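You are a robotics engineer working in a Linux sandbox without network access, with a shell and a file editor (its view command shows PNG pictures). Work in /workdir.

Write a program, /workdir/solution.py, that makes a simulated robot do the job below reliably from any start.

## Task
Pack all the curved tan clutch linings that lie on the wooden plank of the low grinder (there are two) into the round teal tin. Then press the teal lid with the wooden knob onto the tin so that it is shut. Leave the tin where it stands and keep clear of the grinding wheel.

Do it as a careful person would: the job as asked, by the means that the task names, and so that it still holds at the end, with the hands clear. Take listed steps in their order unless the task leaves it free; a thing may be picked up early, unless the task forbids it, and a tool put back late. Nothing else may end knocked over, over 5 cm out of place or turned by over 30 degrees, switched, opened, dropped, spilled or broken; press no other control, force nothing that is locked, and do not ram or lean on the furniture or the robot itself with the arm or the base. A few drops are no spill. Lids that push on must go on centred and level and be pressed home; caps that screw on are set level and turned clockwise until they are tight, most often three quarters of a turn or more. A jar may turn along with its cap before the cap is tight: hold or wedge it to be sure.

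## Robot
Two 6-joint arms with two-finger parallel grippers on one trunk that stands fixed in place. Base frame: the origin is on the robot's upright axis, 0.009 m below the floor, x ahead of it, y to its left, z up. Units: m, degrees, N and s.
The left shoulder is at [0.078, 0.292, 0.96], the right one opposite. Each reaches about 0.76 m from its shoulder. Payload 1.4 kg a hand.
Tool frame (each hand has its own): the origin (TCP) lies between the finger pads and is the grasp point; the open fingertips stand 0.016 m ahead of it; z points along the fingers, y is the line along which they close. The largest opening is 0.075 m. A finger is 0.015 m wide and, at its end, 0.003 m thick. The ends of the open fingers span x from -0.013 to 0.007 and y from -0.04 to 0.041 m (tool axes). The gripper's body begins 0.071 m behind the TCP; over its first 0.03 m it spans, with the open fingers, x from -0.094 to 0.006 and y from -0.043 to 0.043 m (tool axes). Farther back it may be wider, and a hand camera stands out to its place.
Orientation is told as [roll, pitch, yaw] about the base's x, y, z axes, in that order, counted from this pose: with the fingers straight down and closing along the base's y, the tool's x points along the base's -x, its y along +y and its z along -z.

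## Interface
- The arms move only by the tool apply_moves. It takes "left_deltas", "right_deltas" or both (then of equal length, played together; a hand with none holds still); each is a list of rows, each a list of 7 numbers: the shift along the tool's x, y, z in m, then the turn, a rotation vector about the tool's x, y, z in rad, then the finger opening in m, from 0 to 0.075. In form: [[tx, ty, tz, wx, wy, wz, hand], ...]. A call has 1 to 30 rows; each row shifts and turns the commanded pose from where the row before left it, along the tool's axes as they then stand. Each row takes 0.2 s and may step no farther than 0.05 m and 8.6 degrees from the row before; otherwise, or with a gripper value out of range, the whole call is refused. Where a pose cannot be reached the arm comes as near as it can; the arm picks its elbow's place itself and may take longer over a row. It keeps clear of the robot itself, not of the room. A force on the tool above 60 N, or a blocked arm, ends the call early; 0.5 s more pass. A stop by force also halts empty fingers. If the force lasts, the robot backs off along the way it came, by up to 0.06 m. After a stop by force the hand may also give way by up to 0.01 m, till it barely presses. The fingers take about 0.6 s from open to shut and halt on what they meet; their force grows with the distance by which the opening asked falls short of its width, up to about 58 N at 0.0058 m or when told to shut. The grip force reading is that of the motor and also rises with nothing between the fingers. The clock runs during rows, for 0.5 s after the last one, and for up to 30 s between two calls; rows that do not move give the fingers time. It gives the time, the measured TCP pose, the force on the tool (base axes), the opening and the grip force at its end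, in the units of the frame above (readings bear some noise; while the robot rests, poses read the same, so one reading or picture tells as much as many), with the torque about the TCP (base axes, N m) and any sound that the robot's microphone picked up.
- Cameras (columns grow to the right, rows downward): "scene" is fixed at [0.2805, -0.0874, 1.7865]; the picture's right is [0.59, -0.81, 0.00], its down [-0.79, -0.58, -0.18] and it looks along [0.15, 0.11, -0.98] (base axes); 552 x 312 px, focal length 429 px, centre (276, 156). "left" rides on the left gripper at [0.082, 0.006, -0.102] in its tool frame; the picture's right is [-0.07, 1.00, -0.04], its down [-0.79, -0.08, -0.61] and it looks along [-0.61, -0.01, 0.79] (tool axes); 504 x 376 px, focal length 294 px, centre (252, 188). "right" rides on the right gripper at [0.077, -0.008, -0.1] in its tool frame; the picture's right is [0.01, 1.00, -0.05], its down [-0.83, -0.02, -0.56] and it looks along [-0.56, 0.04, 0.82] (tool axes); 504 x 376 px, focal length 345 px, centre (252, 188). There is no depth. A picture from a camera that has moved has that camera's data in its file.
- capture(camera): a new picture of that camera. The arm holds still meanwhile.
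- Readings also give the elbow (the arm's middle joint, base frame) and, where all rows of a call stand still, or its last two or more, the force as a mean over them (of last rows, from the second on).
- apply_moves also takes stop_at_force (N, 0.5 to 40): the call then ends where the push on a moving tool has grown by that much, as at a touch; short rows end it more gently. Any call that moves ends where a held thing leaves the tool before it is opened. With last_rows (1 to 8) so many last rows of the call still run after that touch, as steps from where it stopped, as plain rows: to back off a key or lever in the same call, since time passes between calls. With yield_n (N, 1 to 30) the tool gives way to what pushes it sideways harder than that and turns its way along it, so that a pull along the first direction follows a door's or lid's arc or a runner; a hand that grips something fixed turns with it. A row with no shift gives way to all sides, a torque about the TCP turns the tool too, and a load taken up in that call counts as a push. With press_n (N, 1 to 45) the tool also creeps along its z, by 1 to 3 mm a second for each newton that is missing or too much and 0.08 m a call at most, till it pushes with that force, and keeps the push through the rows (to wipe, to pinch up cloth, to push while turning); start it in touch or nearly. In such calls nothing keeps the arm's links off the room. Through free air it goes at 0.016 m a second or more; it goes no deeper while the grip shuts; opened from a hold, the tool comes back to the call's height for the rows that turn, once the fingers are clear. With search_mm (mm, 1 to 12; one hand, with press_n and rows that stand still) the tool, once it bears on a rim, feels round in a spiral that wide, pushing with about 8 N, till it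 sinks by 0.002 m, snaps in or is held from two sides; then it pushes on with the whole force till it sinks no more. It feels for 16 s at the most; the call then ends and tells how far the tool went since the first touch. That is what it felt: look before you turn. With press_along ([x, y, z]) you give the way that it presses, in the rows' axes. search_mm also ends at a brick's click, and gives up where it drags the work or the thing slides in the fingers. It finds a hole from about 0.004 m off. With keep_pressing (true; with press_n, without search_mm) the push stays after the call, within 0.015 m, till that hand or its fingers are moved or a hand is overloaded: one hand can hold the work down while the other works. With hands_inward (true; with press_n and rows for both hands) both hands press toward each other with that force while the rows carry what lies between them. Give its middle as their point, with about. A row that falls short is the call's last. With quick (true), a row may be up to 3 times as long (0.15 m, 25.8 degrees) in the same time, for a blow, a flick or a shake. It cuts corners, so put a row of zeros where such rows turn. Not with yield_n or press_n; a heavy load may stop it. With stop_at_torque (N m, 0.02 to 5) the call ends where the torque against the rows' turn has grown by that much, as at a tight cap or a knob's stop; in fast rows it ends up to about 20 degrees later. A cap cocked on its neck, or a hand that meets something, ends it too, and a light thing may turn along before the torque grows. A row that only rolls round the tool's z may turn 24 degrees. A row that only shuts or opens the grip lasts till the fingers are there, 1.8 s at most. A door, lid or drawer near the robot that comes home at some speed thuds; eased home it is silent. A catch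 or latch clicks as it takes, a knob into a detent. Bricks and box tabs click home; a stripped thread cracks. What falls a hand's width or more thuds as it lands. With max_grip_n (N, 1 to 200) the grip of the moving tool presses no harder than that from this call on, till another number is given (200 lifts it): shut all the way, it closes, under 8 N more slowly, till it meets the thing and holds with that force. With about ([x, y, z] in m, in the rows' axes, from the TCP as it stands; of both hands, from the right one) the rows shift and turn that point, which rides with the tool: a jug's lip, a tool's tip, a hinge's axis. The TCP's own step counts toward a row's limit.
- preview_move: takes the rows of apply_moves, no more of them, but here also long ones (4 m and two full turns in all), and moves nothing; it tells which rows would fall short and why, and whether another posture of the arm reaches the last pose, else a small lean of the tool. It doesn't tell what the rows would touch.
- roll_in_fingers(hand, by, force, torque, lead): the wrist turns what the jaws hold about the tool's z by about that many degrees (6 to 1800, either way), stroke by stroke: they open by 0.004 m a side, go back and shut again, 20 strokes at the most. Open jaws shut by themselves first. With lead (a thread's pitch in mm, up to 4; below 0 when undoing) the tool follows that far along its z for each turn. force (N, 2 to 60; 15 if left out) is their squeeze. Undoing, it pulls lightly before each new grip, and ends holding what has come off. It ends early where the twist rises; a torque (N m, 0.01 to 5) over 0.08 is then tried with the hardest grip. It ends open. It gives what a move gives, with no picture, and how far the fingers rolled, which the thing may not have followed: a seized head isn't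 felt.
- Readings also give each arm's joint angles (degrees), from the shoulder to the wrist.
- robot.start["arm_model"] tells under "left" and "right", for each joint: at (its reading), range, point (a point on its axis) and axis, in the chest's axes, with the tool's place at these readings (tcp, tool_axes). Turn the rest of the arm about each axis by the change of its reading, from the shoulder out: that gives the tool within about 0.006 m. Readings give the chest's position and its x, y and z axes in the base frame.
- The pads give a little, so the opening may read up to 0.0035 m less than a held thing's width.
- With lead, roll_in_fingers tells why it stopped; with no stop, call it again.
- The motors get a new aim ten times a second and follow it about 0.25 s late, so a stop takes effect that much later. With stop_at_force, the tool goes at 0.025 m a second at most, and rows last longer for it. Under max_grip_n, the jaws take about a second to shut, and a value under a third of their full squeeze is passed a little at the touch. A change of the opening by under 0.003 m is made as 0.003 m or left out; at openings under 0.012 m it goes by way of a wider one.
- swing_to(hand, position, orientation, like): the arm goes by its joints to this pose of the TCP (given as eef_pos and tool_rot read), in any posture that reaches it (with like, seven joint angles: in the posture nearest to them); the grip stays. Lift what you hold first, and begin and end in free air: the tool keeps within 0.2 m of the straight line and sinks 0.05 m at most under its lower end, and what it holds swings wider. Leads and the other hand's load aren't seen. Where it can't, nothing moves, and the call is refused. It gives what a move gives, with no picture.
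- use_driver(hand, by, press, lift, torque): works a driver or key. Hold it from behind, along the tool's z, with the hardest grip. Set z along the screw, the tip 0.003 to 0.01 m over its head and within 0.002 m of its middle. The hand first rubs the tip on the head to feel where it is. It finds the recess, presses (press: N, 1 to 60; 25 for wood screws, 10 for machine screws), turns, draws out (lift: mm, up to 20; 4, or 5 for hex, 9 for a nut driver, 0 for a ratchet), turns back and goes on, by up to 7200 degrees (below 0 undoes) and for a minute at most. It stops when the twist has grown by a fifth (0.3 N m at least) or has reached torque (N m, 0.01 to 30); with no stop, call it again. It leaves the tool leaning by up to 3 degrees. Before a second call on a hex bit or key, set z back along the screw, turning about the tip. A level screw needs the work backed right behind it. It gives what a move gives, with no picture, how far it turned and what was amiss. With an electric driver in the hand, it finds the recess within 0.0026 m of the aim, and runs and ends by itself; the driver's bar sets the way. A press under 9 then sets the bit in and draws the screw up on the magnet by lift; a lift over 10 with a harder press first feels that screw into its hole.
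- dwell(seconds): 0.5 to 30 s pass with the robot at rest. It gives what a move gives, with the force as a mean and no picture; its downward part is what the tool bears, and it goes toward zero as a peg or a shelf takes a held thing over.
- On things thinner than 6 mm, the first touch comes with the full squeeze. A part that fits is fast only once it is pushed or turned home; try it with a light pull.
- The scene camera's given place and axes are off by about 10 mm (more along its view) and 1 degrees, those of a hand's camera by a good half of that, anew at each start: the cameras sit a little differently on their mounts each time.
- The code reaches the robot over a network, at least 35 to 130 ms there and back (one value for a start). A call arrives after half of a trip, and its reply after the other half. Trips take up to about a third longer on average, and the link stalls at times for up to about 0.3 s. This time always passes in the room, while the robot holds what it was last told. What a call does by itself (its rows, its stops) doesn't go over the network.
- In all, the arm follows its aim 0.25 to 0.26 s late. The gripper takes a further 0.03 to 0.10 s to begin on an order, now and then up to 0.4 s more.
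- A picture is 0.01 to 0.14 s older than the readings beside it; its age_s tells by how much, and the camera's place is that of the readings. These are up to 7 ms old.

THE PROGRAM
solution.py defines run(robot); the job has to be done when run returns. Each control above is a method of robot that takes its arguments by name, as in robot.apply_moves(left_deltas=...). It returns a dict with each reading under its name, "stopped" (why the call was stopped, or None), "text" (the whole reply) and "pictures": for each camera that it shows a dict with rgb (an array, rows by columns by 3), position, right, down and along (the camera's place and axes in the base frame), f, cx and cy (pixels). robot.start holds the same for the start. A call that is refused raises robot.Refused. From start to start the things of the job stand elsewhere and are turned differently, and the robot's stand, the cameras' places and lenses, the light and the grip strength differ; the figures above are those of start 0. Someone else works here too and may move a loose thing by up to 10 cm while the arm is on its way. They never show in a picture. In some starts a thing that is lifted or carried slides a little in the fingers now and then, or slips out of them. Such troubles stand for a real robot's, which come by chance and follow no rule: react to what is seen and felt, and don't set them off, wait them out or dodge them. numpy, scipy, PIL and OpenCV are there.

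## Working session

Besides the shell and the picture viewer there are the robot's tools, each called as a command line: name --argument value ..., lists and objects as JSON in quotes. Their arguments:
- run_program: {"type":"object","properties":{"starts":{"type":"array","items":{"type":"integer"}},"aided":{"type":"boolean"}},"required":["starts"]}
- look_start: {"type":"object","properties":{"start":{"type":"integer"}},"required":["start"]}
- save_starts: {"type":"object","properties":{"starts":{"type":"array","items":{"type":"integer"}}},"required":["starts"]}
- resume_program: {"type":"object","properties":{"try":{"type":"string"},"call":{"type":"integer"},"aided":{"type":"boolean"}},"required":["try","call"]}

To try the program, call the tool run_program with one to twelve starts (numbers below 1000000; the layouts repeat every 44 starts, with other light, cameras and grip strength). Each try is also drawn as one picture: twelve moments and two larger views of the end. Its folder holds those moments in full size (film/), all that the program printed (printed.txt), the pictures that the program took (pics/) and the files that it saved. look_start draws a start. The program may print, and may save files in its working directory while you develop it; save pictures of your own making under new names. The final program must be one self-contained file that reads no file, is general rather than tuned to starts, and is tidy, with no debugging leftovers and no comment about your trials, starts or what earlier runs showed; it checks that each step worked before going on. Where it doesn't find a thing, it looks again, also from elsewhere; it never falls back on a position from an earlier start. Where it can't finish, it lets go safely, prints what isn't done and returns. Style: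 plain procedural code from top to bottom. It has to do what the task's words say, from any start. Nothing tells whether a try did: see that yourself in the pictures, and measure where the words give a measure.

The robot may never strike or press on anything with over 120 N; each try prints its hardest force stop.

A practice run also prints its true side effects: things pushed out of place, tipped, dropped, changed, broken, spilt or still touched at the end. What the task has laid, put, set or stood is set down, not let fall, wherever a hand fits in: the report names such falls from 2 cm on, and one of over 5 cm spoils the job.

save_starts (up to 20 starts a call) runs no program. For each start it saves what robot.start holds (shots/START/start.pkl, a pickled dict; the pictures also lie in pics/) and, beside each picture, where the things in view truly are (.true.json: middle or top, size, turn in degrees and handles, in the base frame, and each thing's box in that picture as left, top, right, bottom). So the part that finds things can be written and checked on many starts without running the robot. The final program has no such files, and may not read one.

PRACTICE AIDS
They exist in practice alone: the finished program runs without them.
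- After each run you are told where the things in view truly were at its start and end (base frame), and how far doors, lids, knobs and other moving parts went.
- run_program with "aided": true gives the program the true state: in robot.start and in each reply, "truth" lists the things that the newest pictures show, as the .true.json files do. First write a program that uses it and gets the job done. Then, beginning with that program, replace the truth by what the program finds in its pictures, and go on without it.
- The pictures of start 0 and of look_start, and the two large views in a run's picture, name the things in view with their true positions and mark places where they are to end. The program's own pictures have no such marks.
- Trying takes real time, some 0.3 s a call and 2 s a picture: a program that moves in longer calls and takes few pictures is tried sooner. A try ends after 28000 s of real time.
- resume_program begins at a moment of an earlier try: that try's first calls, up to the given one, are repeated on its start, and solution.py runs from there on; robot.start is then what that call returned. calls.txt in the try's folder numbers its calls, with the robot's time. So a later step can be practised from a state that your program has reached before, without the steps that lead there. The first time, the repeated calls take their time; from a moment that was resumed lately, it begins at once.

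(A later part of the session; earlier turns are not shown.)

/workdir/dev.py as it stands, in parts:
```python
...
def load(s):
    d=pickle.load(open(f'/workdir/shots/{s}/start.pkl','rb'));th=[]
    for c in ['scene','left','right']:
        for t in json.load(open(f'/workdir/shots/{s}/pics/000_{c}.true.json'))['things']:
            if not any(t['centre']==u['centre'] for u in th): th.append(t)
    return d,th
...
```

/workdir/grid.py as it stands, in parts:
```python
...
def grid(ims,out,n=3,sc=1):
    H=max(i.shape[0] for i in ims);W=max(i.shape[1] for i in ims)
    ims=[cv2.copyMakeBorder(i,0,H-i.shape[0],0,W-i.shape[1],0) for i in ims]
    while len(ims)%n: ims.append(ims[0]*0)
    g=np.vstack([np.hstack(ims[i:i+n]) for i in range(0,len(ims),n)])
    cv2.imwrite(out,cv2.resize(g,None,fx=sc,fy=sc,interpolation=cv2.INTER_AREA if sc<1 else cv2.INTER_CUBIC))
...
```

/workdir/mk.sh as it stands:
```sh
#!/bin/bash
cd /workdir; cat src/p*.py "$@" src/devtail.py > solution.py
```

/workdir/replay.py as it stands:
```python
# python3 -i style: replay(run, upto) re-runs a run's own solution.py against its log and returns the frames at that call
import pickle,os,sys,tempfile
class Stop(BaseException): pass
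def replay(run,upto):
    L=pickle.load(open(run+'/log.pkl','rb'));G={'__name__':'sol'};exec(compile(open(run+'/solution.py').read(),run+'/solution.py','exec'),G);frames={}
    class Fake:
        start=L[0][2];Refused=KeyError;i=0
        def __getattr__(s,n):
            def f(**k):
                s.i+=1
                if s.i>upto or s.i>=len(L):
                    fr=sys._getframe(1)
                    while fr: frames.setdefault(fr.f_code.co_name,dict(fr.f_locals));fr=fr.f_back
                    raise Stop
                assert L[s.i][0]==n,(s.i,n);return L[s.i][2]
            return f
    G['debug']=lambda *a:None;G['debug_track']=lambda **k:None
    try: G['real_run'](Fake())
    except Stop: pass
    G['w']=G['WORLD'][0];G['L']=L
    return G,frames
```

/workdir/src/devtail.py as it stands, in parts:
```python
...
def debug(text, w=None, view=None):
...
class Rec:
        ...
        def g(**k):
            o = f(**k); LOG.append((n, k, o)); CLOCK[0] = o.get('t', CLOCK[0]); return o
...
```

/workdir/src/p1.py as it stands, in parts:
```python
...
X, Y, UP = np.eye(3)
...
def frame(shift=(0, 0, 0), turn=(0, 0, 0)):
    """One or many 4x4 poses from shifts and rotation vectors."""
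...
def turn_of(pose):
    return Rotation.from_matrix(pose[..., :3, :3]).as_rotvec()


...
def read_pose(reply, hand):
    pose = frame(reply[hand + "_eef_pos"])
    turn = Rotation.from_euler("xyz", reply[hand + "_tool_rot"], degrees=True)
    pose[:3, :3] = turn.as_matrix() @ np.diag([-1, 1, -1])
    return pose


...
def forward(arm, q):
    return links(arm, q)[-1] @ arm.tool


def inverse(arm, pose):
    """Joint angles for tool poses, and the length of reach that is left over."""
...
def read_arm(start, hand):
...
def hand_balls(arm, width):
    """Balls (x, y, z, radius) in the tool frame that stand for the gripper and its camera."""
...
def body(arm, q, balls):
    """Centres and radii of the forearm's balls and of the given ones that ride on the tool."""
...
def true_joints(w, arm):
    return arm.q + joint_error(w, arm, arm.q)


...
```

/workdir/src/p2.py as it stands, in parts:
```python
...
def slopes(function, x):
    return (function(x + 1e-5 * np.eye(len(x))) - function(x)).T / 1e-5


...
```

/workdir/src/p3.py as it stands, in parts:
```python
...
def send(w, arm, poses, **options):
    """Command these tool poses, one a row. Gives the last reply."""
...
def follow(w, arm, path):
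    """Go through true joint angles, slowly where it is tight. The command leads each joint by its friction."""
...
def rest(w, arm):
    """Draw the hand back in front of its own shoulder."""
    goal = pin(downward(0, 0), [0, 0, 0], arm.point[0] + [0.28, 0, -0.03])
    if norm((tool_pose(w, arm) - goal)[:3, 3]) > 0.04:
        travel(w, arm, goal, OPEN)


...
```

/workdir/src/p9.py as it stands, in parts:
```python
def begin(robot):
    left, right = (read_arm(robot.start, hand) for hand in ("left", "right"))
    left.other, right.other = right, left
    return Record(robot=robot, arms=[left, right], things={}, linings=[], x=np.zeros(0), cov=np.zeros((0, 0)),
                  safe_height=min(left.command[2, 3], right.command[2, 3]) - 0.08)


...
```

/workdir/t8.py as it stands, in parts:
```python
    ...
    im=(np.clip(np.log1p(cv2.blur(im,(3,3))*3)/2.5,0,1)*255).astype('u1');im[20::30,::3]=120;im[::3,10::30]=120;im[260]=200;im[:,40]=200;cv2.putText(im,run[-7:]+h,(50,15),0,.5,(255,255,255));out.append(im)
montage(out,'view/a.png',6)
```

```bash
cd /workdir && cat > t16.py <<'E'
from dev import *
def jac(arm,q):
    P=forward(arm,q);Q=forward(arm,q+1e-5*np.eye(6))
    return np.hstack([(Q-P)[:,:3,3],turn_of(Q@inv(P))]).T/1e-5
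for run in sys.argv[1:]:
  L=pickle.load(open(run+'/log.pkl','rb'))
  for h in ('left','right'):
    a=read_arm(L[0][2],h);A=[];B=[];S=[]
    for i,(n,k,o) in enumerate(L):
        if n!='apply_moves': continue
        if 'press_n' in k or o['stopped'] or 'out of reach' in o['text']: break
        if h+'_deltas' in k:
            for r in k[h+'_deltas']: a.command=a.command@frame(r[:3],r[3:6])
            q=inverse(a,read_pose(o,h))[0];lead=inverse(a,a.command)[0]-q
            G=-inv(jac(a,q).T);A.append(np.hstack([G*lead,G]));B.append(np.r_[o[h+'_wrist_force'],o[h+'_ft_torque']]);S.append((i,np.degrees(lead).round(2),B[-1],(-jac(a,q).T@B[-1]).round(2)))
    if len(A)<12: continue
    A=np.array(A);B=np.array(B)
    c=np.linalg.lstsq(A[:,:3,:6].reshape(-1,6),B[:,:3].ravel(),rcond=None)[0]
    print(run,h,len(A),c.round(1),np.std(A[:,:3,:6]@c-B[:,:3],0),np.std(B,0))
    if run.endswith('010_start7'):
        for s in S[5:]: print(*s)
E
python3 t16.py runs/010_start7 runs/010_start3 runs/009_start7
```

```text
runs/010_start7 left 25 [ 42.5  43.2  -3.7  -6.6 -37.9  30.2] [4.026  2.2483 2.4539] [4.7665 2.7654 3.2888 0.0504 0.0547 0.0402]
20 [ 0.25  0.71 -0.81  0.44  0.29  0.1 ] [-3.3   2.    2.5   0.03  0.05 -0.06] [ 0.11  0.2  -0.37 -0.43  0.02  0.05]
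22 [ 0.19  0.72 -0.57 -0.47 -0.39  0.13] [-6.4   4.6   4.    0.07  0.07 -0.03] [ 0.66 -0.4  -1.13 -0.97 -0.13  0.08]
23 [ 0.09  0.41  1.    0.61 -0.22  0.13] [-0.5   0.5   3.    0.01 -0.03  0.01] [ 0.14  1.67  0.91  0.35 -0.04  0.02]
24 [-0.09 -1.11  1.76  0.66 -0.04  0.14] [-4.8   2.9   2.6  -0.03 -0.07  0.03] [ 0.25 -0.31 -0.76 -0.6  -0.05 -0.  ]
25 [ 0.02 -0.8   1.54  0.74 -0.43  0.15] [ 6.6  -3.7  -3.8   0.04 -0.02  0.04] [-0.07  0.35  1.05  0.88 -0.07  0.01]
26 [ 0.04 -0.62  1.1   0.99 -0.41  0.17] [ 2.1  -0.9   0.3   0.12  0.04 -0.01] [ 0.11  0.92  0.76  0.39 -0.09  0.08]
27 [ 0.05 -1.09 -0.34  0.28 -0.02  0.2 ] [ 9.6  -4.2  -6.4   0.01  0.   -0.01] [ 0.5  -0.66  1.3   1.16 -0.2   0.07]
28 [-0.03 -0.94 -0.25 -0.7  -0.02  0.15] [-9.    4.7   1.4   0.03  0.05 -0.05] [-0.1  -2.16 -2.82 -1.79  0.09  0.02]
29 [ 0.29 -1.46  0.41 -1.13  0.55  0.51] [ 4.5  -2.1  -5.    0.06  0.11 -0.05] [ 0.49 -1.4   0.28  0.07 -0.07  0.05]
32 [ 0.37  0.59  0.18 -0.66  0.5   0.49] [-4.7   3.6   4.1  -0.07 -0.07 -0.02] [ 0.05  0.52 -1.03 -0.44 -0.04  0.03]
33 [ 0.43 -1.39  0.13 -0.88  0.41  0.42] [ 0.6  -1.1  -2.6   0.01  0.06 -0.03] [-0.33 -1.12 -0.38 -0.21  0.15 -0.02]
34 [ 0.2   0.52  0.58 -0.76 -0.14  0.17] [-0.1   0.6   0.6  -0.05 -0.06  0.02] [ 0.26  0.27  0.08  0.08 -0.09 -0.  ]
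35 [-0.12  0.25  0.58 -0.48  0.1  -0.2 ] [ 0.7  -0.5   0.7  -0.01  0.03 -0.03] [-0.02  0.63  0.53  0.25  0.04 -0.  ]
38 [-0.07  0.54 -0.05 -0.64 -0.01  0.33] [-3.4   2.8   3.    0.04 -0.04  0.  ] [ 0.14  0.27 -0.86 -0.41 -0.11  0.07]
39 [-0.09  0.36 -0.01 -0.79  0.1  -0.24] [-0.9  -0.7   1.8   0.04  0.12  0.01] [-0.61  0.77  0.3   0.09  0.19 -0.08]
40 [-0.03 -1.44  0.28 -0.97  0.11 -0.13] [-1.2  -0.8  -3.5  -0.04 -0.07  0.06] [-0.71 -1.98 -1.15 -0.53  0.19 -0.09]
41 [-0.1  -1.47  0.57 -0.81 -0.01  0.2 ] [ 4.3  -2.6  -4.1   0.02  0.05 -0.07] [ 0.18 -0.74  0.72  0.31  0.03  0.04]
43 [-0.1   0.63 -0.28 -0.47  0.1   0.15] [-6.9   4.7   5.   -0.06 -0.01  0.  ] [-0.17  0.17 -1.79 -0.83  0.02 -0.01]
45 [-0.03  0.45 -0.38 -0.26  0.12  0.06] [-3.3   3.3   2.4  -0.01 -0.03 -0.02] [ 0.39 -0.14 -1.11 -0.51 -0.14  0.07]
47 [-0.07  0.38 -0.43 -0.51  0.09 -0.34] [-3.2   2.6   3.2   0.02  0.03 -0.03] [ 0.09  0.38 -0.75 -0.37 -0.04  0.05]
runs/009_start7 right 31 [ 36.8  52.3  10.8 -26.2  14.2   0.6] [1.9179 1.7594 1.8192] [2.8714 1.5801 3.2541 0.0354 0.0598 0.0375]
```

```bash
cd /workdir && cat > t16.py <<'E'
from dev import *
def jac(arm,q):
    P=forward(arm,q);Q=forward(arm,q+1e-5*np.eye(6))
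    return np.hstack([(Q-P)[:,:3,3],turn_of(Q@inv(P))]).T/1e-5
for run in sys.argv[1:]:
  L=pickle.load(open(run+'/log.pkl','rb'))
  for h in ('left','right'):
   for wt,dm in ((0,0),(0.03,0),(1,0.01),(1,0.03),(0.1,0.03),(0.3,0.05),(1,.1)):
    a=read_arm(L[0][2],h);A=[];B=[];S=[]
    for i,(n,k,o) in enumerate(L):
        if n!='apply_moves': continue
        if 'press_n' in k or o['stopped'] or 'out of reach' in o['text']: break
        if h+'_deltas' in k:
            for r in k[h+'_deltas']: a.command=a.command@frame(r[:3],r[3:6])
            q=inverse(a,read_pose(o,h))[0];lead=inverse(a,a.command)[0]-q
            J=jac(a,q)*np.r_[1,1,1,wt,wt,wt][:,None]
            G=-np.linalg.pinv(J@J.T+dm**2*np.eye(6))@J;A.append(np.hstack([G*lead,G[:,1:3]]));B.append(np.r_[o[h+'_wrist_force'],o[h+'_ft_torque']])
    if len(A)<12: continue
    A=np.array(A);B=np.array(B)
    c=np.linalg.lstsq(A[:,:3].reshape(-1,8),B[:,:3].ravel(),rcond=None)[0]
    print(run,h,wt,dm,len(A),c.round(1),np.std(A[:,:3]@c-B[:,:3],0))
E
python3 t16.py runs/010_start7 runs/010_start3 runs/009_start7
```

```text
runs/010_start7 left 0 0 25 [ 31.9  47.9  30.9  -9.8  36.8 633.9  -0.2  -0.9] [4.0696 2.1916 2.4191]
runs/010_start7 left 0.03 0 25 [ 42.   40.6  -0.9 -15.4 -38.2  29.5   0.2  -0.1] [3.8965 2.1922 2.1268]
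runs/010_start7 left 1 0.01 25 [ 41.9  42.2  -0.7 -15.6 -38.3  29.6   0.2  -0.1] [3.8711 2.1761 2.1078]
runs/010_start7 left 1 0.03 25 [ 41.5  51.5   1.9 -15.6 -38.4  30.    0.2  -0.2] [3.742 2.088 2.02 ]
runs/010_start7 left 0.1 0.03 25 [ 40.3  53.   12.1   0.3 -35.4  32.1   0.1  -0.4] [3.8683 2.0731 2.086 ]
runs/010_start7 left 0.3 0.05 25 [ 41.6  61.   12.7  -8.9 -39.3  31.5   0.2  -0.3] [3.7052 2.0094 2.0103]
runs/010_start7 left 1 0.1 25 [ 43.8  75.2  46.1  -4.1 -41.   34.4   0.2  -0.5] [3.7146 1.9802 2.0269]
runs/009_start7 right 0 0 31 [ 38.   44.9  64.7  55.6 -59.4  88.6   0.1   0.1] [1.9789 1.2529 1.5656]
runs/009_start7 right 0.03 0 31 [ 37.5  51.1  14.8 -24.2  14.    0.8   0.    0.1] [1.88   1.6743 1.809 ]
runs/009_start7 right 1 0.01 31 [ 37.8  51.2  15.4 -24.   13.9   0.8   0.    0.1] [1.8736 1.6764 1.806 ]
runs/009_start7 right 1 0.03 31 [ 39.6  52.4  20.1 -22.6  12.8   1.1   0.    0.1] [1.8301 1.6837 1.7848]
runs/009_start7 right 0.1 0.03 31 [ 34.4  53.3  36.1 -12.8   4.4  19.2   0.    0.1] [1.7822 1.5969 1.7015]
runs/009_start7 right 0.3 0.05 31 [ 39.2  55.2  33.1 -18.6   9.8   8.    0.    0.1] [1.7585 1.6368 1.7336]
runs/009_start7 right 1 0.1 31 [ 52.2  64.1  57.9 -16.7  10.1   1.9   0.    0.1] [1.7063 1.5818 1.7086]
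```

```bash
cd /workdir && cat > exp/e5.py <<'E'
def run(robot):
    w = begin(robot)
    arm, other = w.arms
    rest(w, other)
    q = np.radians([37, 50, 87, -10, 94, 7])
    follow(w, arm, [q])
    base = inverse(arm, arm.command)[0]
    for j in range(5):
        for s in [1, 2, 3, 4, 5, 6, 5, 4, 3, 2, 1, 0, -1, -2, -3, -4, -3, -2, -1, 0]:
            send(w, arm, [forward(arm, base + np.radians(0.3 * s) * np.eye(6)[j])] * 4)
    for qq in ([37, 76, 81, -27, 95, 7], [37, 90, 81, -27, 95, 7], [37, 100, 90, -20, 95, 7], [45, 90, 90, -20, 95, 7], [55, 90, 90, -20, 95, 7], [55, 70, 110, -20, 95, 7], [65, 70, 110, -20, 95, 7], [37, 110, 60, 0, 95, 7], [37, 85, 95, 15, 92, 0]):
        poses = forward(arm, np.linspace(base, np.radians(qq), 21))
        steps = inv(poses[:-1]) @ poses[1:]
        rows = np.column_stack([steps[:, :3, 3], turn_of(steps), np.full(len(steps), arm.grip)])
        o = robot.preview_move(left_deltas=rows.tolist()); debug(f"{qq} {poses[-1][:3, 3]} {o['text'][:300]}")
E
./mk.sh exp/e5.py
```

```text
(no output)
```

run_program --starts '[7]' --aided true

```text
start 7: the program ran to its end; ended at 153 s after 112 calls; force stops 0; side effects: none; picture: runs/012_start7/film.png
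truly, at the start (base frame, m): clutch lining middle [0.504, -0.12, 0.555], turned -151.0 degrees; packing tin middle [0.526, -0.03, 0.573], turned -94.0 degrees; clutch lining middle [0.449, -0.061, 0.555], turned -85.0 degrees; low grinder wheel middle [0.662, -0.317, 0.673], turned to -0.0 degrees (shut 0.0, open 360.0); low grinder switch middle [0.615, -0.354, 0.585], turned to -12.0 degrees (shut -12.0, open 12.0); lid middle [0.639, 0.002, 0.57], turned -94.0 degrees
truly, at the end (base frame, m): clutch lining middle [0.504, -0.12, 0.555], turned -151.0 degrees; packing tin middle [0.526, -0.03, 0.573], turned -94.0 degrees; clutch lining middle [0.449, -0.061, 0.555], turned -85.0 degrees; lid middle [0.639, 0.002, 0.57], turned -94.0 degrees; low grinder wheel middle [0.662, -0.317, 0.673], turned to -0.0 degrees (shut 0.0, open 360.0); low grinder switch middle [0.615, -0.354, 0.585], turned to -12.0 degrees (shut -12.0, open 12.0); fan rotor middle [0.146, -0.481, 0.533], turned to 0.0 degrees (shut 0.0, open 360.0)
truly, parts that move: low grinder wheel turns from 0 (shut) to 360 (open) degrees: -0 at the start, -0 to -0 on the way, -0 at the end; low grinder switch turns from -12 (shut) to 12 (open) degrees: -12 at the start, -12 to -12 on the way, -12 at the end; fan rotor turns from 0 (shut) to 360 (open) degrees: 0 at the start, 0 to 0 on the way, 0 at the end
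```

```bash
cd /workdir && tail -12 runs/012_start7/dbg.txt | cut -c1-330; cat > t17.py <<'E'
from dev import *
import matplotlib; matplotlib.use('Agg'); import matplotlib.pyplot as plt
def jac(arm,q):
    P=forward(arm,q);Q=forward(arm,q+1e-5*np.eye(6))
    return np.hstack([(Q-P)[:,:3,3],turn_of(Q@inv(P))]).T/1e-5
L=pickle.load(open(sys.argv[1]+'/log.pkl','rb'));h='left';a=read_arm(L[0][2],h);D=[]
for i,(n,k,o) in enumerate(L):
    if n=='apply_moves' and h+'_deltas' in k:
        for r in k[h+'_deltas']: a.command=a.command@frame(r[:3],r[3:6])
        q=inverse(a,read_pose(o,h))[0];F=o.get(h+'_mean force',o[h+'_wrist_force'])
        D.append(np.r_[np.degrees(inverse(a,a.command)[0]),np.degrees(q),-jac(a,q).T@np.r_[F,o[h+'_ft_torque']],F])
D=np.array(D);f,ax=plt.subplots(6,1,figsize=(14,12))
for j in range(5):
    ax[j].plot(D[:,j]-D[0,j],'k.-');ax[j].plot(D[:,6+j]-D[0,j],'r.-');ax[j].plot(D[:,12+j],'b.-');ax[j].grid()
ax[5].plot(D[:,18:]);plt.tight_layout();plt.savefig('view/a.png',dpi=80)
E
python3 t17.py runs/012_start7
```

```text
[0 t=0] route 1 1 enough 2.0 got 3.7 ends 5.0 3.7
[104 t=152] [37, 76, 81, -27, 95, 7] [ 0.5312 -0.0436  0.6339] every row is in reach
[105 t=152] [37, 90, 81, -27, 95, 7] [0.4548 0.0139 0.5074] every row is in reach
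[106 t=152] [37, 100, 90, -20, 95, 7] [0.3013 0.1296 0.4183] every row is in reach
[107 t=152] [45, 90, 90, -20, 95, 7] [0.3388 0.0341 0.4744] every row is in reach
[108 t=152] [55, 90, 90, -20, 95, 7] [ 0.2884 -0.0103  0.4744] every row is in reach
[109 t=152] [55, 70, 110, -20, 95, 7] [0.2793 0.0028 0.5647] every row is in reach
[110 t=152] [65, 70, 110, -20, 95, 7] [ 0.2244 -0.0308  0.5647] left hand would fall short: row 19, 20 (row 19: the arm would meet the robot's body; short by 0.004 m and 0.0 degrees; no clear posture reaches the last pose from here; it does with the tool turned by [-8.0, 12.0, -5.0] degrees about the base axes)
[111 t=152] [37, 110, 60, 0, 95, 7] [0.3597 0.0856 0.3947] every row is in reach
[112 t=152] [37, 85, 95, 15, 92, 0] [0.2539 0.1612 0.5173] every row is in reach
[112 t=152] end real 139 sTraceback (most recent call last):
  File "/workdir/t17.py", line 2, in <module>
    import matplotlib; matplotlib.use('Agg'); import matplotlib.pyplot as plt
    ^^^^^^^^^^^^^^^^^
ModuleNotFoundError: No module named 'matplotlib'
```

```bash
cd /workdir && cat >> dev.py <<'E'
def jac(arm,q):
    P=forward(arm,q);Q=forward(arm,q+1e-5*np.eye(6))
    return np.hstack([(Q-P)[:,:3,3],turn_of(Q@inv(P))]).T/1e-5
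def plot(panels,out,W=1300,H=170):
    ims=[]
    for P in panels:
        P=np.array(P);im=np.full((H,W,3),255,'u1');lo,hi=P.min(),P.max();Y=lambda v:H-6-(v-lo)/(hi-lo+1e-9)*(H-12)
        cv2.line(im,(0,int(Y(0))),(W,int(Y(0))),(200,200,200));cv2.line(im,(0,H-1),(W,H-1),(0,0,0))
        for p,c in zip(P,[(0,0,0),(0,0,255),(255,0,0),(0,160,0),(200,0,200),(0,160,200)]):
            pts=np.int32(np.column_stack([np.linspace(50,W-5,len(p)),Y(p)]));cv2.polylines(im,[pts],False,c,1,16)
            for q in pts: cv2.circle(im,q.tolist(),2,c,-1)
        cv2.putText(im,'%.2f'%hi,(0,12),0,.4,(0,0,0));cv2.putText(im,'%.2f'%lo,(0,H-5),0,.4,(0,0,0));ims.append(im)
    cv2.imwrite(out,np.vstack(ims))
E
sed -i '/matplotlib/d; /^D=np.array(D)/,$d' t17.py; cat >> t17.py <<'E'
D=np.array(D)
plot([[D[:,j]-D[0,j],D[:,6+j]-D[0,j],D[:,12+j]] for j in range(5)]+[D[:,18:].T],'view/a.png')
E
python3 t17.py runs/012_start7
```

```text
(no output)
```

View /workdir/view/a.png

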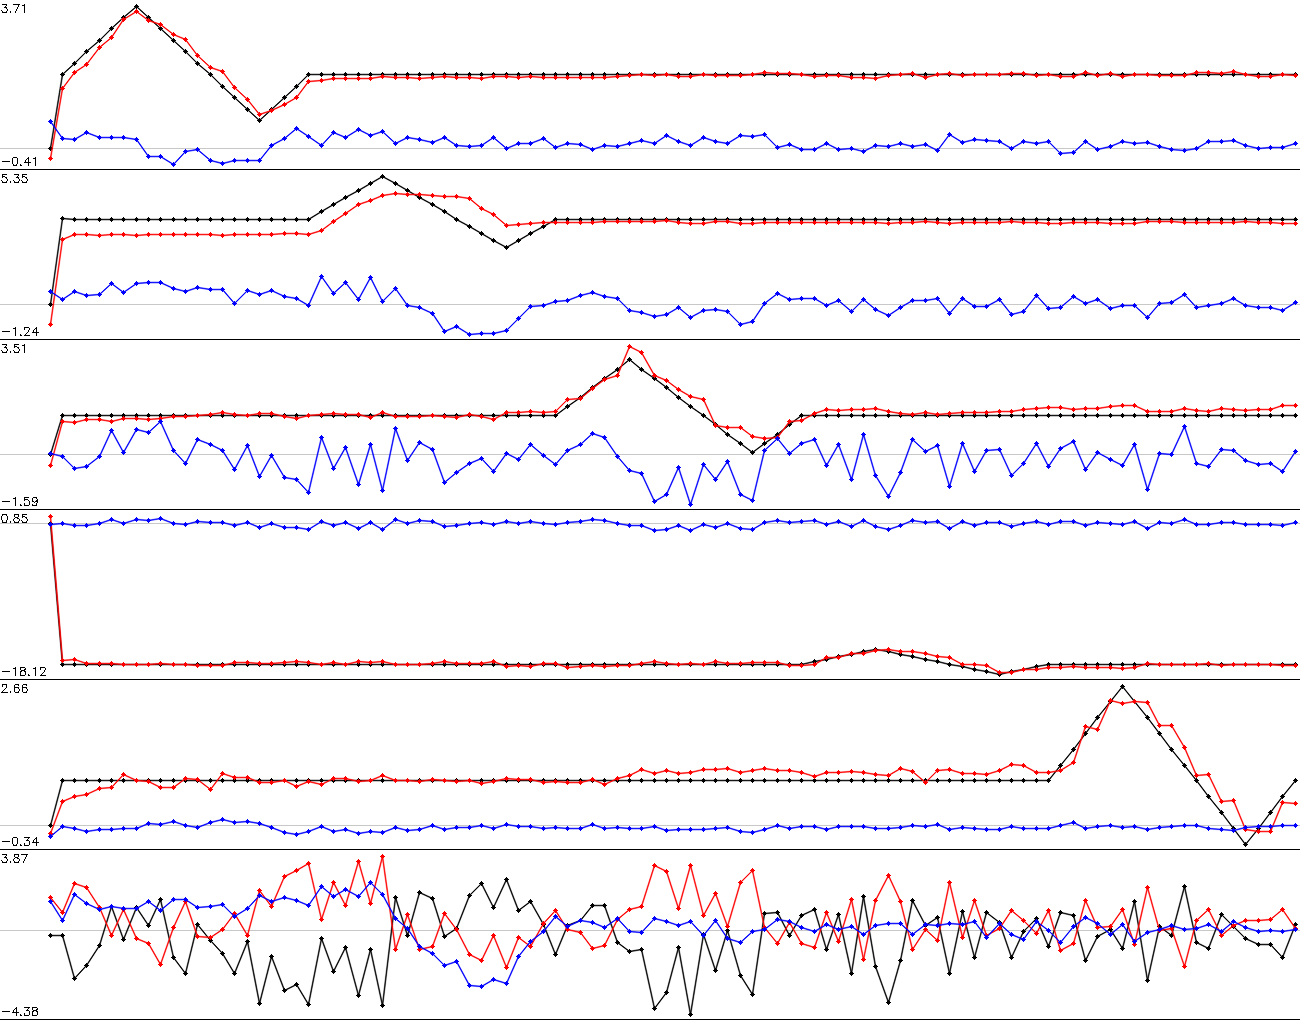

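```bash
cd /workdir && cat > mkres.py <<'E'
# python3 mkres.py run call exp.py : solution that resumes with the world state of that run
import sys,pickle,base64,zlib,os
from replay import replay
G,F=replay(sys.argv[1],int(sys.argv[2]));w=G['w'];w.robot=None
open('exp/state.py','w').write("import base64,zlib\nSTATE=%r\ndef resumed(robot):\n    w=pickle.loads(zlib.decompress(base64.b64decode(STATE)));w.robot=robot;WORLD.append(w);return w\n"%base64.b64encode(zlib.compress(pickle.dumps(w))).decode())
os.system('./mk.sh exp/state.py '+sys.argv[3])
E
cat > exp/e6.py <<'E'
def run(robot):
    w = resumed(robot); arm, watcher = w.arms
    send(w, watcher, [frame([-0.01 * i, -0.015 * i, 0.005 * i]) @ watcher.command for i in range(1, 7)])
    base = inverse(arm, arm.command)[0]
    for f in (0, 4, 8, 12, 16, 20, 25, 30, 20, 10, 0):
        J = slopes(lambda q: forward(arm, q)[..., :3, 3], arm.q)
        goal = base + J.T @ (-f * UP) / [80, 80, 80, 14, 10, 10]
        o = send(w, arm, list(forward(arm, np.linspace(inverse(arm, arm.command)[0], goal, 6)[[1, 2, 3, 4, 5, 5, 5, 5]])))
        F = np.array(o.get('left_mean force', o['left_wrist_force'])); lead = goal - arm.q
        debug(f"{f} pos {o['left_eef_pos']} rot {o['left_tool_rot']} F {F} T {o['left_ft_torque']} lead {np.degrees(lead).round(1)} tau {(-J.T @ F).round(2)} {o.get('heard')} {'out of reach' in o['text']}")
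E
python3 mkres.py runs/010_start7 47 exp/e6.py; sed -n 46,49p runs/010_start7/calls.txt | cut -c1-150
```

```text
46 63.5 s capture
47 64.5 s apply_moves
48 64.6 s capture
49 67.0 s apply_movesTraceback (most recent call last):
  File "/workdir/mkres.py", line 4, in <module>
    G,F=replay(sys.argv[1],int(sys.argv[2]));w=G['w'];w.robot=None
        ~~~~~~^^^^^^^^^^^^^^^^^^^^^^^^^^^^^^
  File "/workdir/replay.py", line 18, in replay
    try: G['real_run'](Fake())
         ~~~~~~~~~~~~~^^^^^^^^
  File "runs/010_start7/solution.py", line 1000, in run
    look(w, arm); rep('own'); look(w, watcher); rep('watch')
                  ~~~^^^^^^^
  File "runs/010_start7/solution.py", line 996, in rep
    o = [o for n, k, o in LOG if 'left_wrist_force' in o][-1]
        ~~~~~~~~~~~~~~~~~~~~~~~~~~~~~~~~~~~~~~~~~~~~~~~~~^^^^
IndexError: list index out of range
```

resume_program --try "010_start7" --call 47

```text
start 7: the program crashed; ended at 65 s after 0 calls; force stops 0; side effects: tin/cap is still touched; picture: runs/013_start7/film.png
truly, at the start (base frame, m): clutch lining middle [0.504, -0.12, 0.555], turned -151.0 degrees; packing tin middle [0.526, -0.03, 0.573], turned -94.0 degrees; clutch lining middle [0.449, -0.061, 0.555], turned -85.0 degrees; low grinder wheel middle [0.662, -0.317, 0.673], turned to -0.0 degrees (shut 0.0, open 360.0); low grinder switch middle [0.615, -0.354, 0.585], turned to -12.0 degrees (shut -12.0, open 12.0); lid middle [0.639, 0.002, 0.57], turned -94.0 degrees
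truly, at the end (base frame, m): clutch lining middle [0.504, -0.12, 0.555], turned -151.0 degrees; packing tin middle [0.525, -0.03, 0.573], turned -94.0 degrees; clutch lining middle [0.449, -0.061, 0.555], turned -85.0 degrees; lid middle [0.525, -0.03, 0.609], turned -94.0 degrees; low grinder wheel middle [0.662, -0.317, 0.673], turned to -0.0 degrees (shut 0.0, open 360.0); low grinder switch middle [0.615, -0.354, 0.585], turned to -12.0 degrees (shut -12.0, open 12.0)
truly, parts that move: low grinder wheel turns from 0 (shut) to 360 (open) degrees: -0 at the start, -0 to -0 on the way, -0 at the end; low grinder switch turns from -12 (shut) to 12 (open) degrees: -12 at the start, -12 to -12 on the way, -12 at the end; fan rotor turns from 0 (shut) to 360 (open) degrees: 0 at the start, 0 to 0 on the way, 0 at the end
l_run(Rec(robot))
         ~~~~~~~~^^^^^^^^^^^^
  File "solution.py", line 986, in run
    w = begin(robot)
  File "solution.py", line 1028, in begin
    def begin(r): WORLD.append(real_begin(r)); return WORLD[0]
                               ~~~~~~~~~~^^^
  File "solution.py", line 974, in begin
    left, right = (read_arm(robot.start, hand) for hand in ("left", "right"))
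    ^^^^^^^^^^^
  File "solution.py", line 974, in <genexpr>
    left, right = (read_arm(robot.start, hand) for hand in ("left", "right"))
                   ~~~~~~~~^^^^^^^^^^^^^^^^^^^
  File "solution.py", line 160, in read_arm
    picture = start["pictures"][hand]
              ~~~~~~~~~~~~~~~~~^^^^^^
KeyError: 'left'

Traceback (most recent call last):
  File "solution.py", line 1034, in run
    WORLD[0].robot = None; pickle.dump(WORLD[0], open('world.pkl', 'wb'))
    ~~~~~^^^
IndexError: list index out of range
```

```bash
cd /workdir && sed -i "s/assert L\[s.i\]\[0\]==n,(s.i,n);return/assert L[s.i][0]==n,(s.i,n);G['LOG'].append(L[s.i]);return/" replay.py && python3 mkres.py runs/010_start7 47 exp/e6.py && ls -la solution.py
```

```text
-rw-r--r-- 1 agent agent 204876 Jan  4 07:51 solution.py
```

resume_program --try "010_start7" --call 47

```text
start 7: the program ran to its end; ended at 81 s after 12 calls; force stops 0; side effects: tin/cap is still touched; picture: runs/014_start7/film.png
truly, at the start (base frame, m): clutch lining middle [0.504, -0.12, 0.555], turned -151.0 degrees; packing tin middle [0.526, -0.03, 0.573], turned -94.0 degrees; clutch lining middle [0.449, -0.061, 0.555], turned -85.0 degrees; low grinder wheel middle [0.662, -0.317, 0.673], turned to -0.0 degrees (shut 0.0, open 360.0); low grinder switch middle [0.615, -0.354, 0.585], turned to -12.0 degrees (shut -12.0, open 12.0); lid middle [0.639, 0.002, 0.57], turned -94.0 degrees
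truly, at the end (base frame, m): clutch lining middle [0.504, -0.12, 0.555], turned -151.0 degrees; packing tin middle [0.53, -0.033, 0.573], turned -95.0 degrees; clutch lining middle [0.449, -0.061, 0.555], turned -85.0 degrees; lid middle [0.596, -0.078, 0.78], turned -96.0 degrees; low grinder wheel middle [0.662, -0.317, 0.673], turned to 0.0 degrees (shut 0.0, open 360.0); low grinder switch middle [0.615, -0.354, 0.585], turned to -12.0 degrees (shut -12.0, open 12.0)
truly, parts that move: low grinder wheel turns from 0 (shut) to 360 (open) degrees: -0 at the start, -0 to -0 on the way, 0 at the end; low grinder switch turns from -12 (shut) to 12 (open) degrees: -12 at the start, -12 to -12 on the way, -12 at the end
```

```bash
cd /workdir && cat runs/014_start7/dbg.txt | cut -c1-250
```

```text
[2 t=68] 0 pos [0.5163, -0.0346, 0.6369] rot [-3.3, -47.5, -26.0] F [-2.9   2.41  2.67] T [-0.03, 0.03, 0.03] lead [-0.1  0.4 -0.4 -0.6  0.1 -0.3] tau [ 0.13  0.24 -0.73 -0.34 -0.07  0.03] None False
[3 t=70] 4 pos [0.5151, -0.0329, 0.6323] rot [-3.1, -47.3, -26.3] F [-0.28 -0.12  3.54] T [-0.13, -0.19, 0.06] lead [-0.   1.4  0.5  2.2  0.1 -0.2] tau [-0.15  1.88  0.98  0.49  0.02 -0.02] snap False
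[4 t=71] 8 pos [0.5143, -0.0332, 0.6322] rot [-3.2, -47.2, -26.2] F [-2.1  2.3  6.6] T [-0.17, -0.12, -0.01] lead [-0.1  3.   1.2  4.5 -0.1 -0.3] tau [ 0.35  2.59  0.69  0.37 -0.15  0.03] None True
[5 t=72] 12 pos [0.5144, -0.0331, 0.6323] rot [-3.2, -47.2, -26.2] F [-2.4  2.   5.9] T [-0.21, -0.13, 0.0] lead [-0.1  4.5  2.1  6.9 -0.2 -0.3] tau [ 0.11  2.18  0.45  0.25 -0.08  0.02] None True
[6 t=72] 16 pos [0.5144, -0.033, 0.6323] rot [-3.2, -47.2, -26.2] F [-1.4  1.7  4.8] T [-0.14, -0.09, -0.02] lead [-0.   6.1  2.9  9.3 -0.3 -0.4] tau [ 0.31  1.91  0.53  0.28 -0.13  0.03] None True
[7 t=73] 20 pos [0.5144, -0.033, 0.6323] rot [-3.2, -47.2, -26.2] F [-2.   1.8  5.3] T [-0.18, -0.02, -0.03] lead [-0.   7.7  3.7 11.7 -0.4 -0.4] tau [ 0.15  2.    0.46  0.25 -0.08  0.02] None True
[8 t=74] 25 pos [0.5144, -0.033, 0.6323] rot [-3.2, -47.2, -26.2] F [-2.   1.1  5.9] T [-0.19, -0.03, -0.04] lead [-0.   9.6  4.7 14.7 -0.6 -0.5] tau [-0.17  2.47  0.8   0.42  0.01 -0.01] None True
[9 t=75] 30 pos [0.5144, -0.033, 0.6323] rot [-3.2, -47.2, -26.2] F [-1.8  1.7  5. ] T [-0.21, -0.03, -0.07] lead [-0.  11.5  5.8 17.7 -0.8 -0.5] tau [ 0.17  1.91  0.46  0.25 -0.09  0.02] None True
[10 t=77] 20 pos [0.524, -0.0376, 0.6563] rot [-4.0, -51.2, -25.4] F [ 1.33 -1.68 -4.28] T [0.09, 0.08, 0.03] lead [ 0.1 10.5  1.2 15.4 -0.7 -0.2] tau [-0.32 -1.65 -0.41 -0.22  0.13 -0.03] pop False
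[11 t=79] 10 pos [0.556, -0.0618, 0.7294] rot [-8.6, -63.1, -21.4] F [ 2.91 -1.82 -3.81] T [0.04, 0.05, -0.01] lead [-0.  12.3 -2.3 18.  -0.7  0. ] tau [ 0.14 -1.07  0.18  0.02 -0.   -0.  ] None False
[12 t=81] 0 pos [0.5778, -0.076, 0.8078] rot [-19.2, -74.5, -11.1] F [ 4.37 -3.07 -4.34] T [0.07, 0.08, 0.01] lead [-0.  14.2 -6.6 19.7 -0.9  0.4] tau [ 0.06 -1.35  0.29 -0.06  0.04 -0.01] None False
[12 t=81] end real 27 s
```

```bash
cd /workdir && python3 -c "
import pickle
L=pickle.load(open('runs/014_start7/log.pkl','rb'))
print(L[4][2]['text'])"; ls runs/014_start7/film
```

```text
t: 70.8
left_eef_pos: [0.5143, -0.0332, 0.6322]
left_tool_rot: [-3.2, -47.2, -26.2]
left_wrist_force: [-2.1, 2.3, 6.6]
left_ft_torque: [-0.17, -0.12, -0.01]
left_width: 0.0203
left_finger_force: 50.9
left_joint angles: [37.1, 73.6, 0.0, 85.4, -26.0, 94.8, 7.4]
left_elbow: [0.2778, 0.135, 1.0352]
left hand out of reach, approached as far as the arm can: row 2 (row 2: the arm would meet the other arm; short by 0.007 m and 1.0 degrees)
right_eef_pos: [0.3414, -0.0029, 0.6709]
right_tool_rot: [14.8, -50.7, -2.6]
right_wrist_force: [0.7, -0.5, 0.3]
right_ft_torque: [-0.09, 0.06, 0.01]
right_width: 0.0751
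right_finger_force: 0.1
right_joint angles: [54.8, 55.5, 0.0, 132.1, -52.9, 119.5, 37.8]
right_elbow: [0.197, -0.1061, 1.11]
left joints allow a turn about the tool's z of: [0.0, -110.0]
chest position: [-0.0001, -0.0001, 0.96]
chest axes: [[1.0, 0.0, 0.0001], [0.0, 1.0, 0.0], [-0.0001, 0.0, 1.0]]
00_64s.png
01_64s.png
02_70s.png
03_70s.png
04_70s.png
05_75s.png
06_75s.png
07_81s.png
08_81s.png
09_81s.png
10_81s.png
11_81s.png
```

```bash
cd /workdir && cat > t18.py <<'E'
from dev import *
d,_=load(7);A={h:read_arm(d,h) for h in('left','right')}
def show(h,q,turns=(0,)):
    a=A[h];P=forward(a,np.radians(q))
    for t in turns:
        qq=inverse(a,P@frame(turn=[0,0,np.radians(t)]))[0];c,r=body(a,qq,hand_balls(a,.075));g=np.hypot(c[:,0],c[:,1])-r;i=g.argmin();j=9+g[9:].argmin()
        print(h,t,np.degrees(qq).round(),i,c[i].round(3),g[i].round(3),'hand',c[j].round(3),g[j].round(3))
show('right',[54.8,55.5,131.4,-52.6,119.5,37.8],(0,20,30,-20,-30))
show('right',[70.8,69.8,75.8,13.7,141.6,60.3])
show('right',[68.5,55.7,94,23.2,120,-11.9],(30,40,-20,-30))
show('right',[64.1,56.2,109.5,-10,133.5,63.7],(30,40,-60,-70))
show('left',[62.4,68,107.7,-19,95,7]);show('left',[64,69,109,-20,95,7]);show('left',[55,90,90,-20,95,7]);show('left',[37,100,90,-20,95,7]);show('right',[58.1,65.9,107.3,-30.1,124.4,-66.9],(0,60,120,190,-50))
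E
python3 t18.py
cat > exp/e6.py <<'E'
def run(robot):
    w = resumed(robot); arm, watcher = w.arms
    follow(w, watcher, [true_joints(w, watcher) + np.radians([-30, -20, -10, 10, 0, 0])])
    base = inverse(arm, arm.command)[0]
    for f in (0, 4, 8, 12, 16, 20, 25, 30, 38, 20, 10, 0):
        J = slopes(lambda q: forward(arm, q)[..., :3, 3], arm.q)
        goal = base + J.T @ (-f * UP) / [80, 80, 80, 14, 10, 10]
        o = send(w, arm, list(forward(arm, np.linspace(inverse(arm, arm.command)[0], goal, 6)[[1, 2, 3, 4, 5, 5, 5, 5]])))
        F = np.array(o.get('left_mean force', o['left_wrist_force'])); lead = goal - arm.q
        debug(f"{f} pos {o['left_eef_pos']} rot {o['left_tool_rot']} F {F} T {o['left_ft_torque']} lead {np.degrees(lead).round(1)} tau {(-J.T @ F).round(2)} {o.get('heard')} {[l for l in o['text'].splitlines() if 'out of reach' in l]}")
        if 'out of reach' in o['text']: break
    o = robot.swing_to(hand='left', position=o['left_eef_pos'], orientation=o['left_tool_rot'], like=o['left_joint angles']); debug(o['text'][:300])
E
./mk.sh exp/state.py exp/e6.py
```

```text
right 0 [ 55.  55. 131. -53. 119.  38.] 0 [ 0.197 -0.106  1.11 ] 0.178 hand [ 0.203 -0.023  0.669] 0.183
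right 20 [ 53.  56. 134. -57. 118.  56.] 215 [0.201 0.007 0.678] 0.18 hand [0.201 0.007 0.678] 0.18
right 30 [ 53.  57. 135. -59. 118.  66.] 215 [0.203 0.021 0.685] 0.183 hand [0.203 0.021 0.685] 0.183
right -20 [ 57.  56. 129. -49. 121.  19.] 0 [ 0.19  -0.101  1.109] 0.169 hand [ 0.212 -0.053  0.668] 0.197
right -30 [ 58.  56. 128. -48. 122.  10.] 0 [ 0.187 -0.098  1.108] 0.165 hand [ 0.227 -0.02   0.815] 0.197
right 0 [ 71.  70.  76.  14. 142.  60.] 0 [ 0.148 -0.047  1.051] 0.109 hand [0.186 0.146 0.672] 0.215
right 30 [ 66.  53.  96.  22. 120.  15.] 0 [ 0.155 -0.089  1.117] 0.133 hand [ 0.183 -0.025  0.781] 0.163
right 40 [ 65.  52.  97.  22. 120.  24.] 0 [ 0.157 -0.093  1.121] 0.136 hand [ 0.173 -0.014  0.775] 0.153
right -20 [ 70.  56.  95.  23. 120. -30.] 1 [ 0.153 -0.042  1.069] 0.113 hand [0.195 0.094 0.858] 0.185
right -30 [ 71.  56.  96.  22. 120. -39.] 1 [ 0.149 -0.042  1.068] 0.109 hand [0.188 0.092 0.855] 0.179
right 30 [ 64.  55. 115. -15. 133.  93.] 0 [ 0.166 -0.088  1.11 ] 0.141 hand [0.213 0.029 0.82 ] 0.184
right 40 [ 64.  56. 117. -17. 133. 103.] 0 [ 0.165 -0.087  1.109] 0.141 hand [0.209 0.023 0.816] 0.18
right -60 [ 68.  62.  97.  -1. 135.   8.] 0 [ 0.156 -0.065  1.082] 0.123 hand [ 0.205 -0.018  0.707] 0.185
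right -70 [ 68.  64.  96.   0. 135.  -1.] 0 [ 0.154 -0.061  1.077] 0.12 hand [ 0.214 -0.026  0.718] 0.194
left 0 [ 62.  68. 108. -19.  95.   7.] 0 [0.183 0.065 1.059] 0.148 hand [0.181 0.056 0.65 ] 0.168
left 0 [ 64.  69. 109. -20.  95.   7.] 0 [0.177 0.06  1.055] 0.141 hand [0.169 0.063 0.644] 0.159
left 0 [ 55.  90.  90. -20.  95.   7.] 0 [0.223 0.067 0.96 ] 0.187 hand [0.207 0.081 0.55 ] 0.201
left 0 [ 37. 100.  90. -20.  95.   7.] 215 [0.207 0.182 0.514] 0.255 hand [0.207 0.182 0.514] 0.255
right 0 [ 58.  66. 107. -30. 124. -67.] 0 [ 0.198 -0.079  1.068] 0.167 hand [0.258 0.033 0.782] 0.229
right 60 [ 54.  61. 108. -27. 122. -11.] 0 [ 0.207 -0.098  1.09 ] 0.183 hand [0.288 0.025 0.813] 0.258
right 120 [ 49.  57. 116. -34. 118.  45.] 0 [ 0.22  -0.119  1.103] 0.204 hand [0.263 0.014 0.678] 0.242
right 190 [ 47.  61. 123. -47. 118. 113.] 0 [ 0.231 -0.115  1.087] 0.212 hand [ 0.281 -0.051  0.792] 0.255
right -50 [  58.   69.  113.  -38.  124. -117.] 0 [ 0.201 -0.075  1.056] 0.169 hand [0.243 0.007 0.76 ] 0.212
```

resume_program --try "010_start7" --call 47

```text
start 7: the program ran to its end; ended at 70 s after 5 calls; force stops 0; side effects: tin/cap is still touched; picture: runs/015_start7/film.png
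truly, at the start (base frame, m): clutch lining middle [0.504, -0.12, 0.555], turned -151.0 degrees; packing tin middle [0.526, -0.03, 0.573], turned -94.0 degrees; clutch lining middle [0.449, -0.061, 0.555], turned -85.0 degrees; low grinder wheel middle [0.662, -0.317, 0.673], turned to -0.0 degrees (shut 0.0, open 360.0); low grinder switch middle [0.615, -0.354, 0.585], turned to -12.0 degrees (shut -12.0, open 12.0); lid middle [0.639, 0.002, 0.57], turned -94.0 degrees
truly, at the end (base frame, m): clutch lining middle [0.504, -0.12, 0.555], turned -151.0 degrees; packing tin middle [0.525, -0.03, 0.573], turned -94.0 degrees; clutch lining middle [0.449, -0.061, 0.555], turned -85.0 degrees; lid middle [0.525, -0.03, 0.609], turned -94.0 degrees; low grinder wheel middle [0.662, -0.317, 0.673], turned to -0.0 degrees (shut 0.0, open 360.0); low grinder switch middle [0.615, -0.354, 0.585], turned to -12.0 degrees (shut -12.0, open 12.0)
truly, parts that move: low grinder wheel turns from 0 (shut) to 360 (open) degrees: -0 at the start, -0 to -0 on the way, -0 at the end; low grinder switch turns from -12 (shut) to 12 (open) degrees: -12 at the start, -12 to -12 on the way, -12 at the end
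```

```bash
cd /workdir && cat runs/015_start7/dbg.txt | cut -c1-330
```

```text
[3 t=68] 0 pos [0.5163, -0.0346, 0.6369] rot [-3.3, -47.5, -26.0] F [-2.94  2.44  2.28] T [-0.02, 0.03, 0.01] lead [-0.1  0.4 -0.4 -0.6  0.1 -0.3] tau [ 0.13  0.01 -0.86 -0.41 -0.07  0.03] None []
[4 t=69] 4 pos [0.5163, -0.0347, 0.637] rot [-3.4, -47.5, -26.0] F [-1.9  1.1  2.6] T [0.01, 0.05, 0.0] lead [-0.1  2.   0.4  1.8  0.1 -0.4] tau [-0.13  0.72 -0.11 -0.04  0.02 -0.  ] None ['left hand out of reach, approached as far as the arm can: row 1 (row 1: the arm would meet the other arm; short by 0.006 m and 1.0 degrees)'
[5 t=70] t: 70.2
left_eef_pos: [0.5161, -0.0349, 0.637]
left_tool_rot: [-3.4, -47.4, -26.0]
left_wrist_force: [0.2, 0.0, -1.2]
left_ft_torque: [0.0, 0.01, -0.02]
left_width: 0.0203
left_finger_force: 50.3
left_joint angles: [37.1, 73.0, 0.0, 85.4, -25.7, 94.8, 7.5]
left_elbow: [0.2771, 0.1361, 1.037]
right_e
[5 t=70] end real 10 s
```

```bash
cd /workdir && cat > t19.py <<'E'
from dev import *
L=pickle.load(open('runs/015_start7/log.pkl','rb'))
for i in (1,2): print([l for l in L[i][2]['text'].splitlines() if 'reach' in l or 'right_joint' in l])
print([l for l in pickle.load(open('runs/014_start7/log.pkl','rb'))[1][2]['text'].splitlines() if 'reach' in l])
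d,_=load(7);A={h:read_arm(d,h) for h in('left','right')}
def gap(o):
    (c,r),(c2,r2)=[body(a,inverse(a,read_pose(o,h))[0],hand_balls(a,o[h+'_width'])) for h,a in A.items()]
    g=cdist(c,c2)-r[:,None]-r2;i,j=np.unravel_index(g.argmin(),g.shape);print(g.min(),i,j,c[i],c2[j],r[i],r2[j])
gap(L[2][2])
gap(pickle.load(open('runs/010_start3/log.pkl','rb'))[50][2])
E
python3 t19.py
```

```text
['right_joint angles: [54.3, 55.4, 0.0, 131.4, -52.5, 119.4, 38.0]', 'right hand out of reach, approached as far as the arm can: row 2 (row 2: the arm would meet the other arm; short by 0.008 m and 1.0 degrees)']
['right_joint angles: [54.3, 55.4, 0.0, 131.4, -52.5, 119.4, 38.1]', 'right hand out of reach, approached as far as the arm can: row 1 (row 1: the arm would meet the other arm; short by 0.009 m and 1.0 degrees)']
["right hand out of reach, approached as far as the arm can: row 1 (row 1: the arm would meet the robot's body; short by 0.016 m and 0.0 degrees)"]
0.011256552213029625 5 144 [0.3937 0.0474 0.8317] [0.3553 0.0425 0.7881] 0.046 0.001
0.04859032255017112 0 4 [0.2909 0.1429 1.0101] [0.1975 0.0947 0.9167] 0.046 0.046
```

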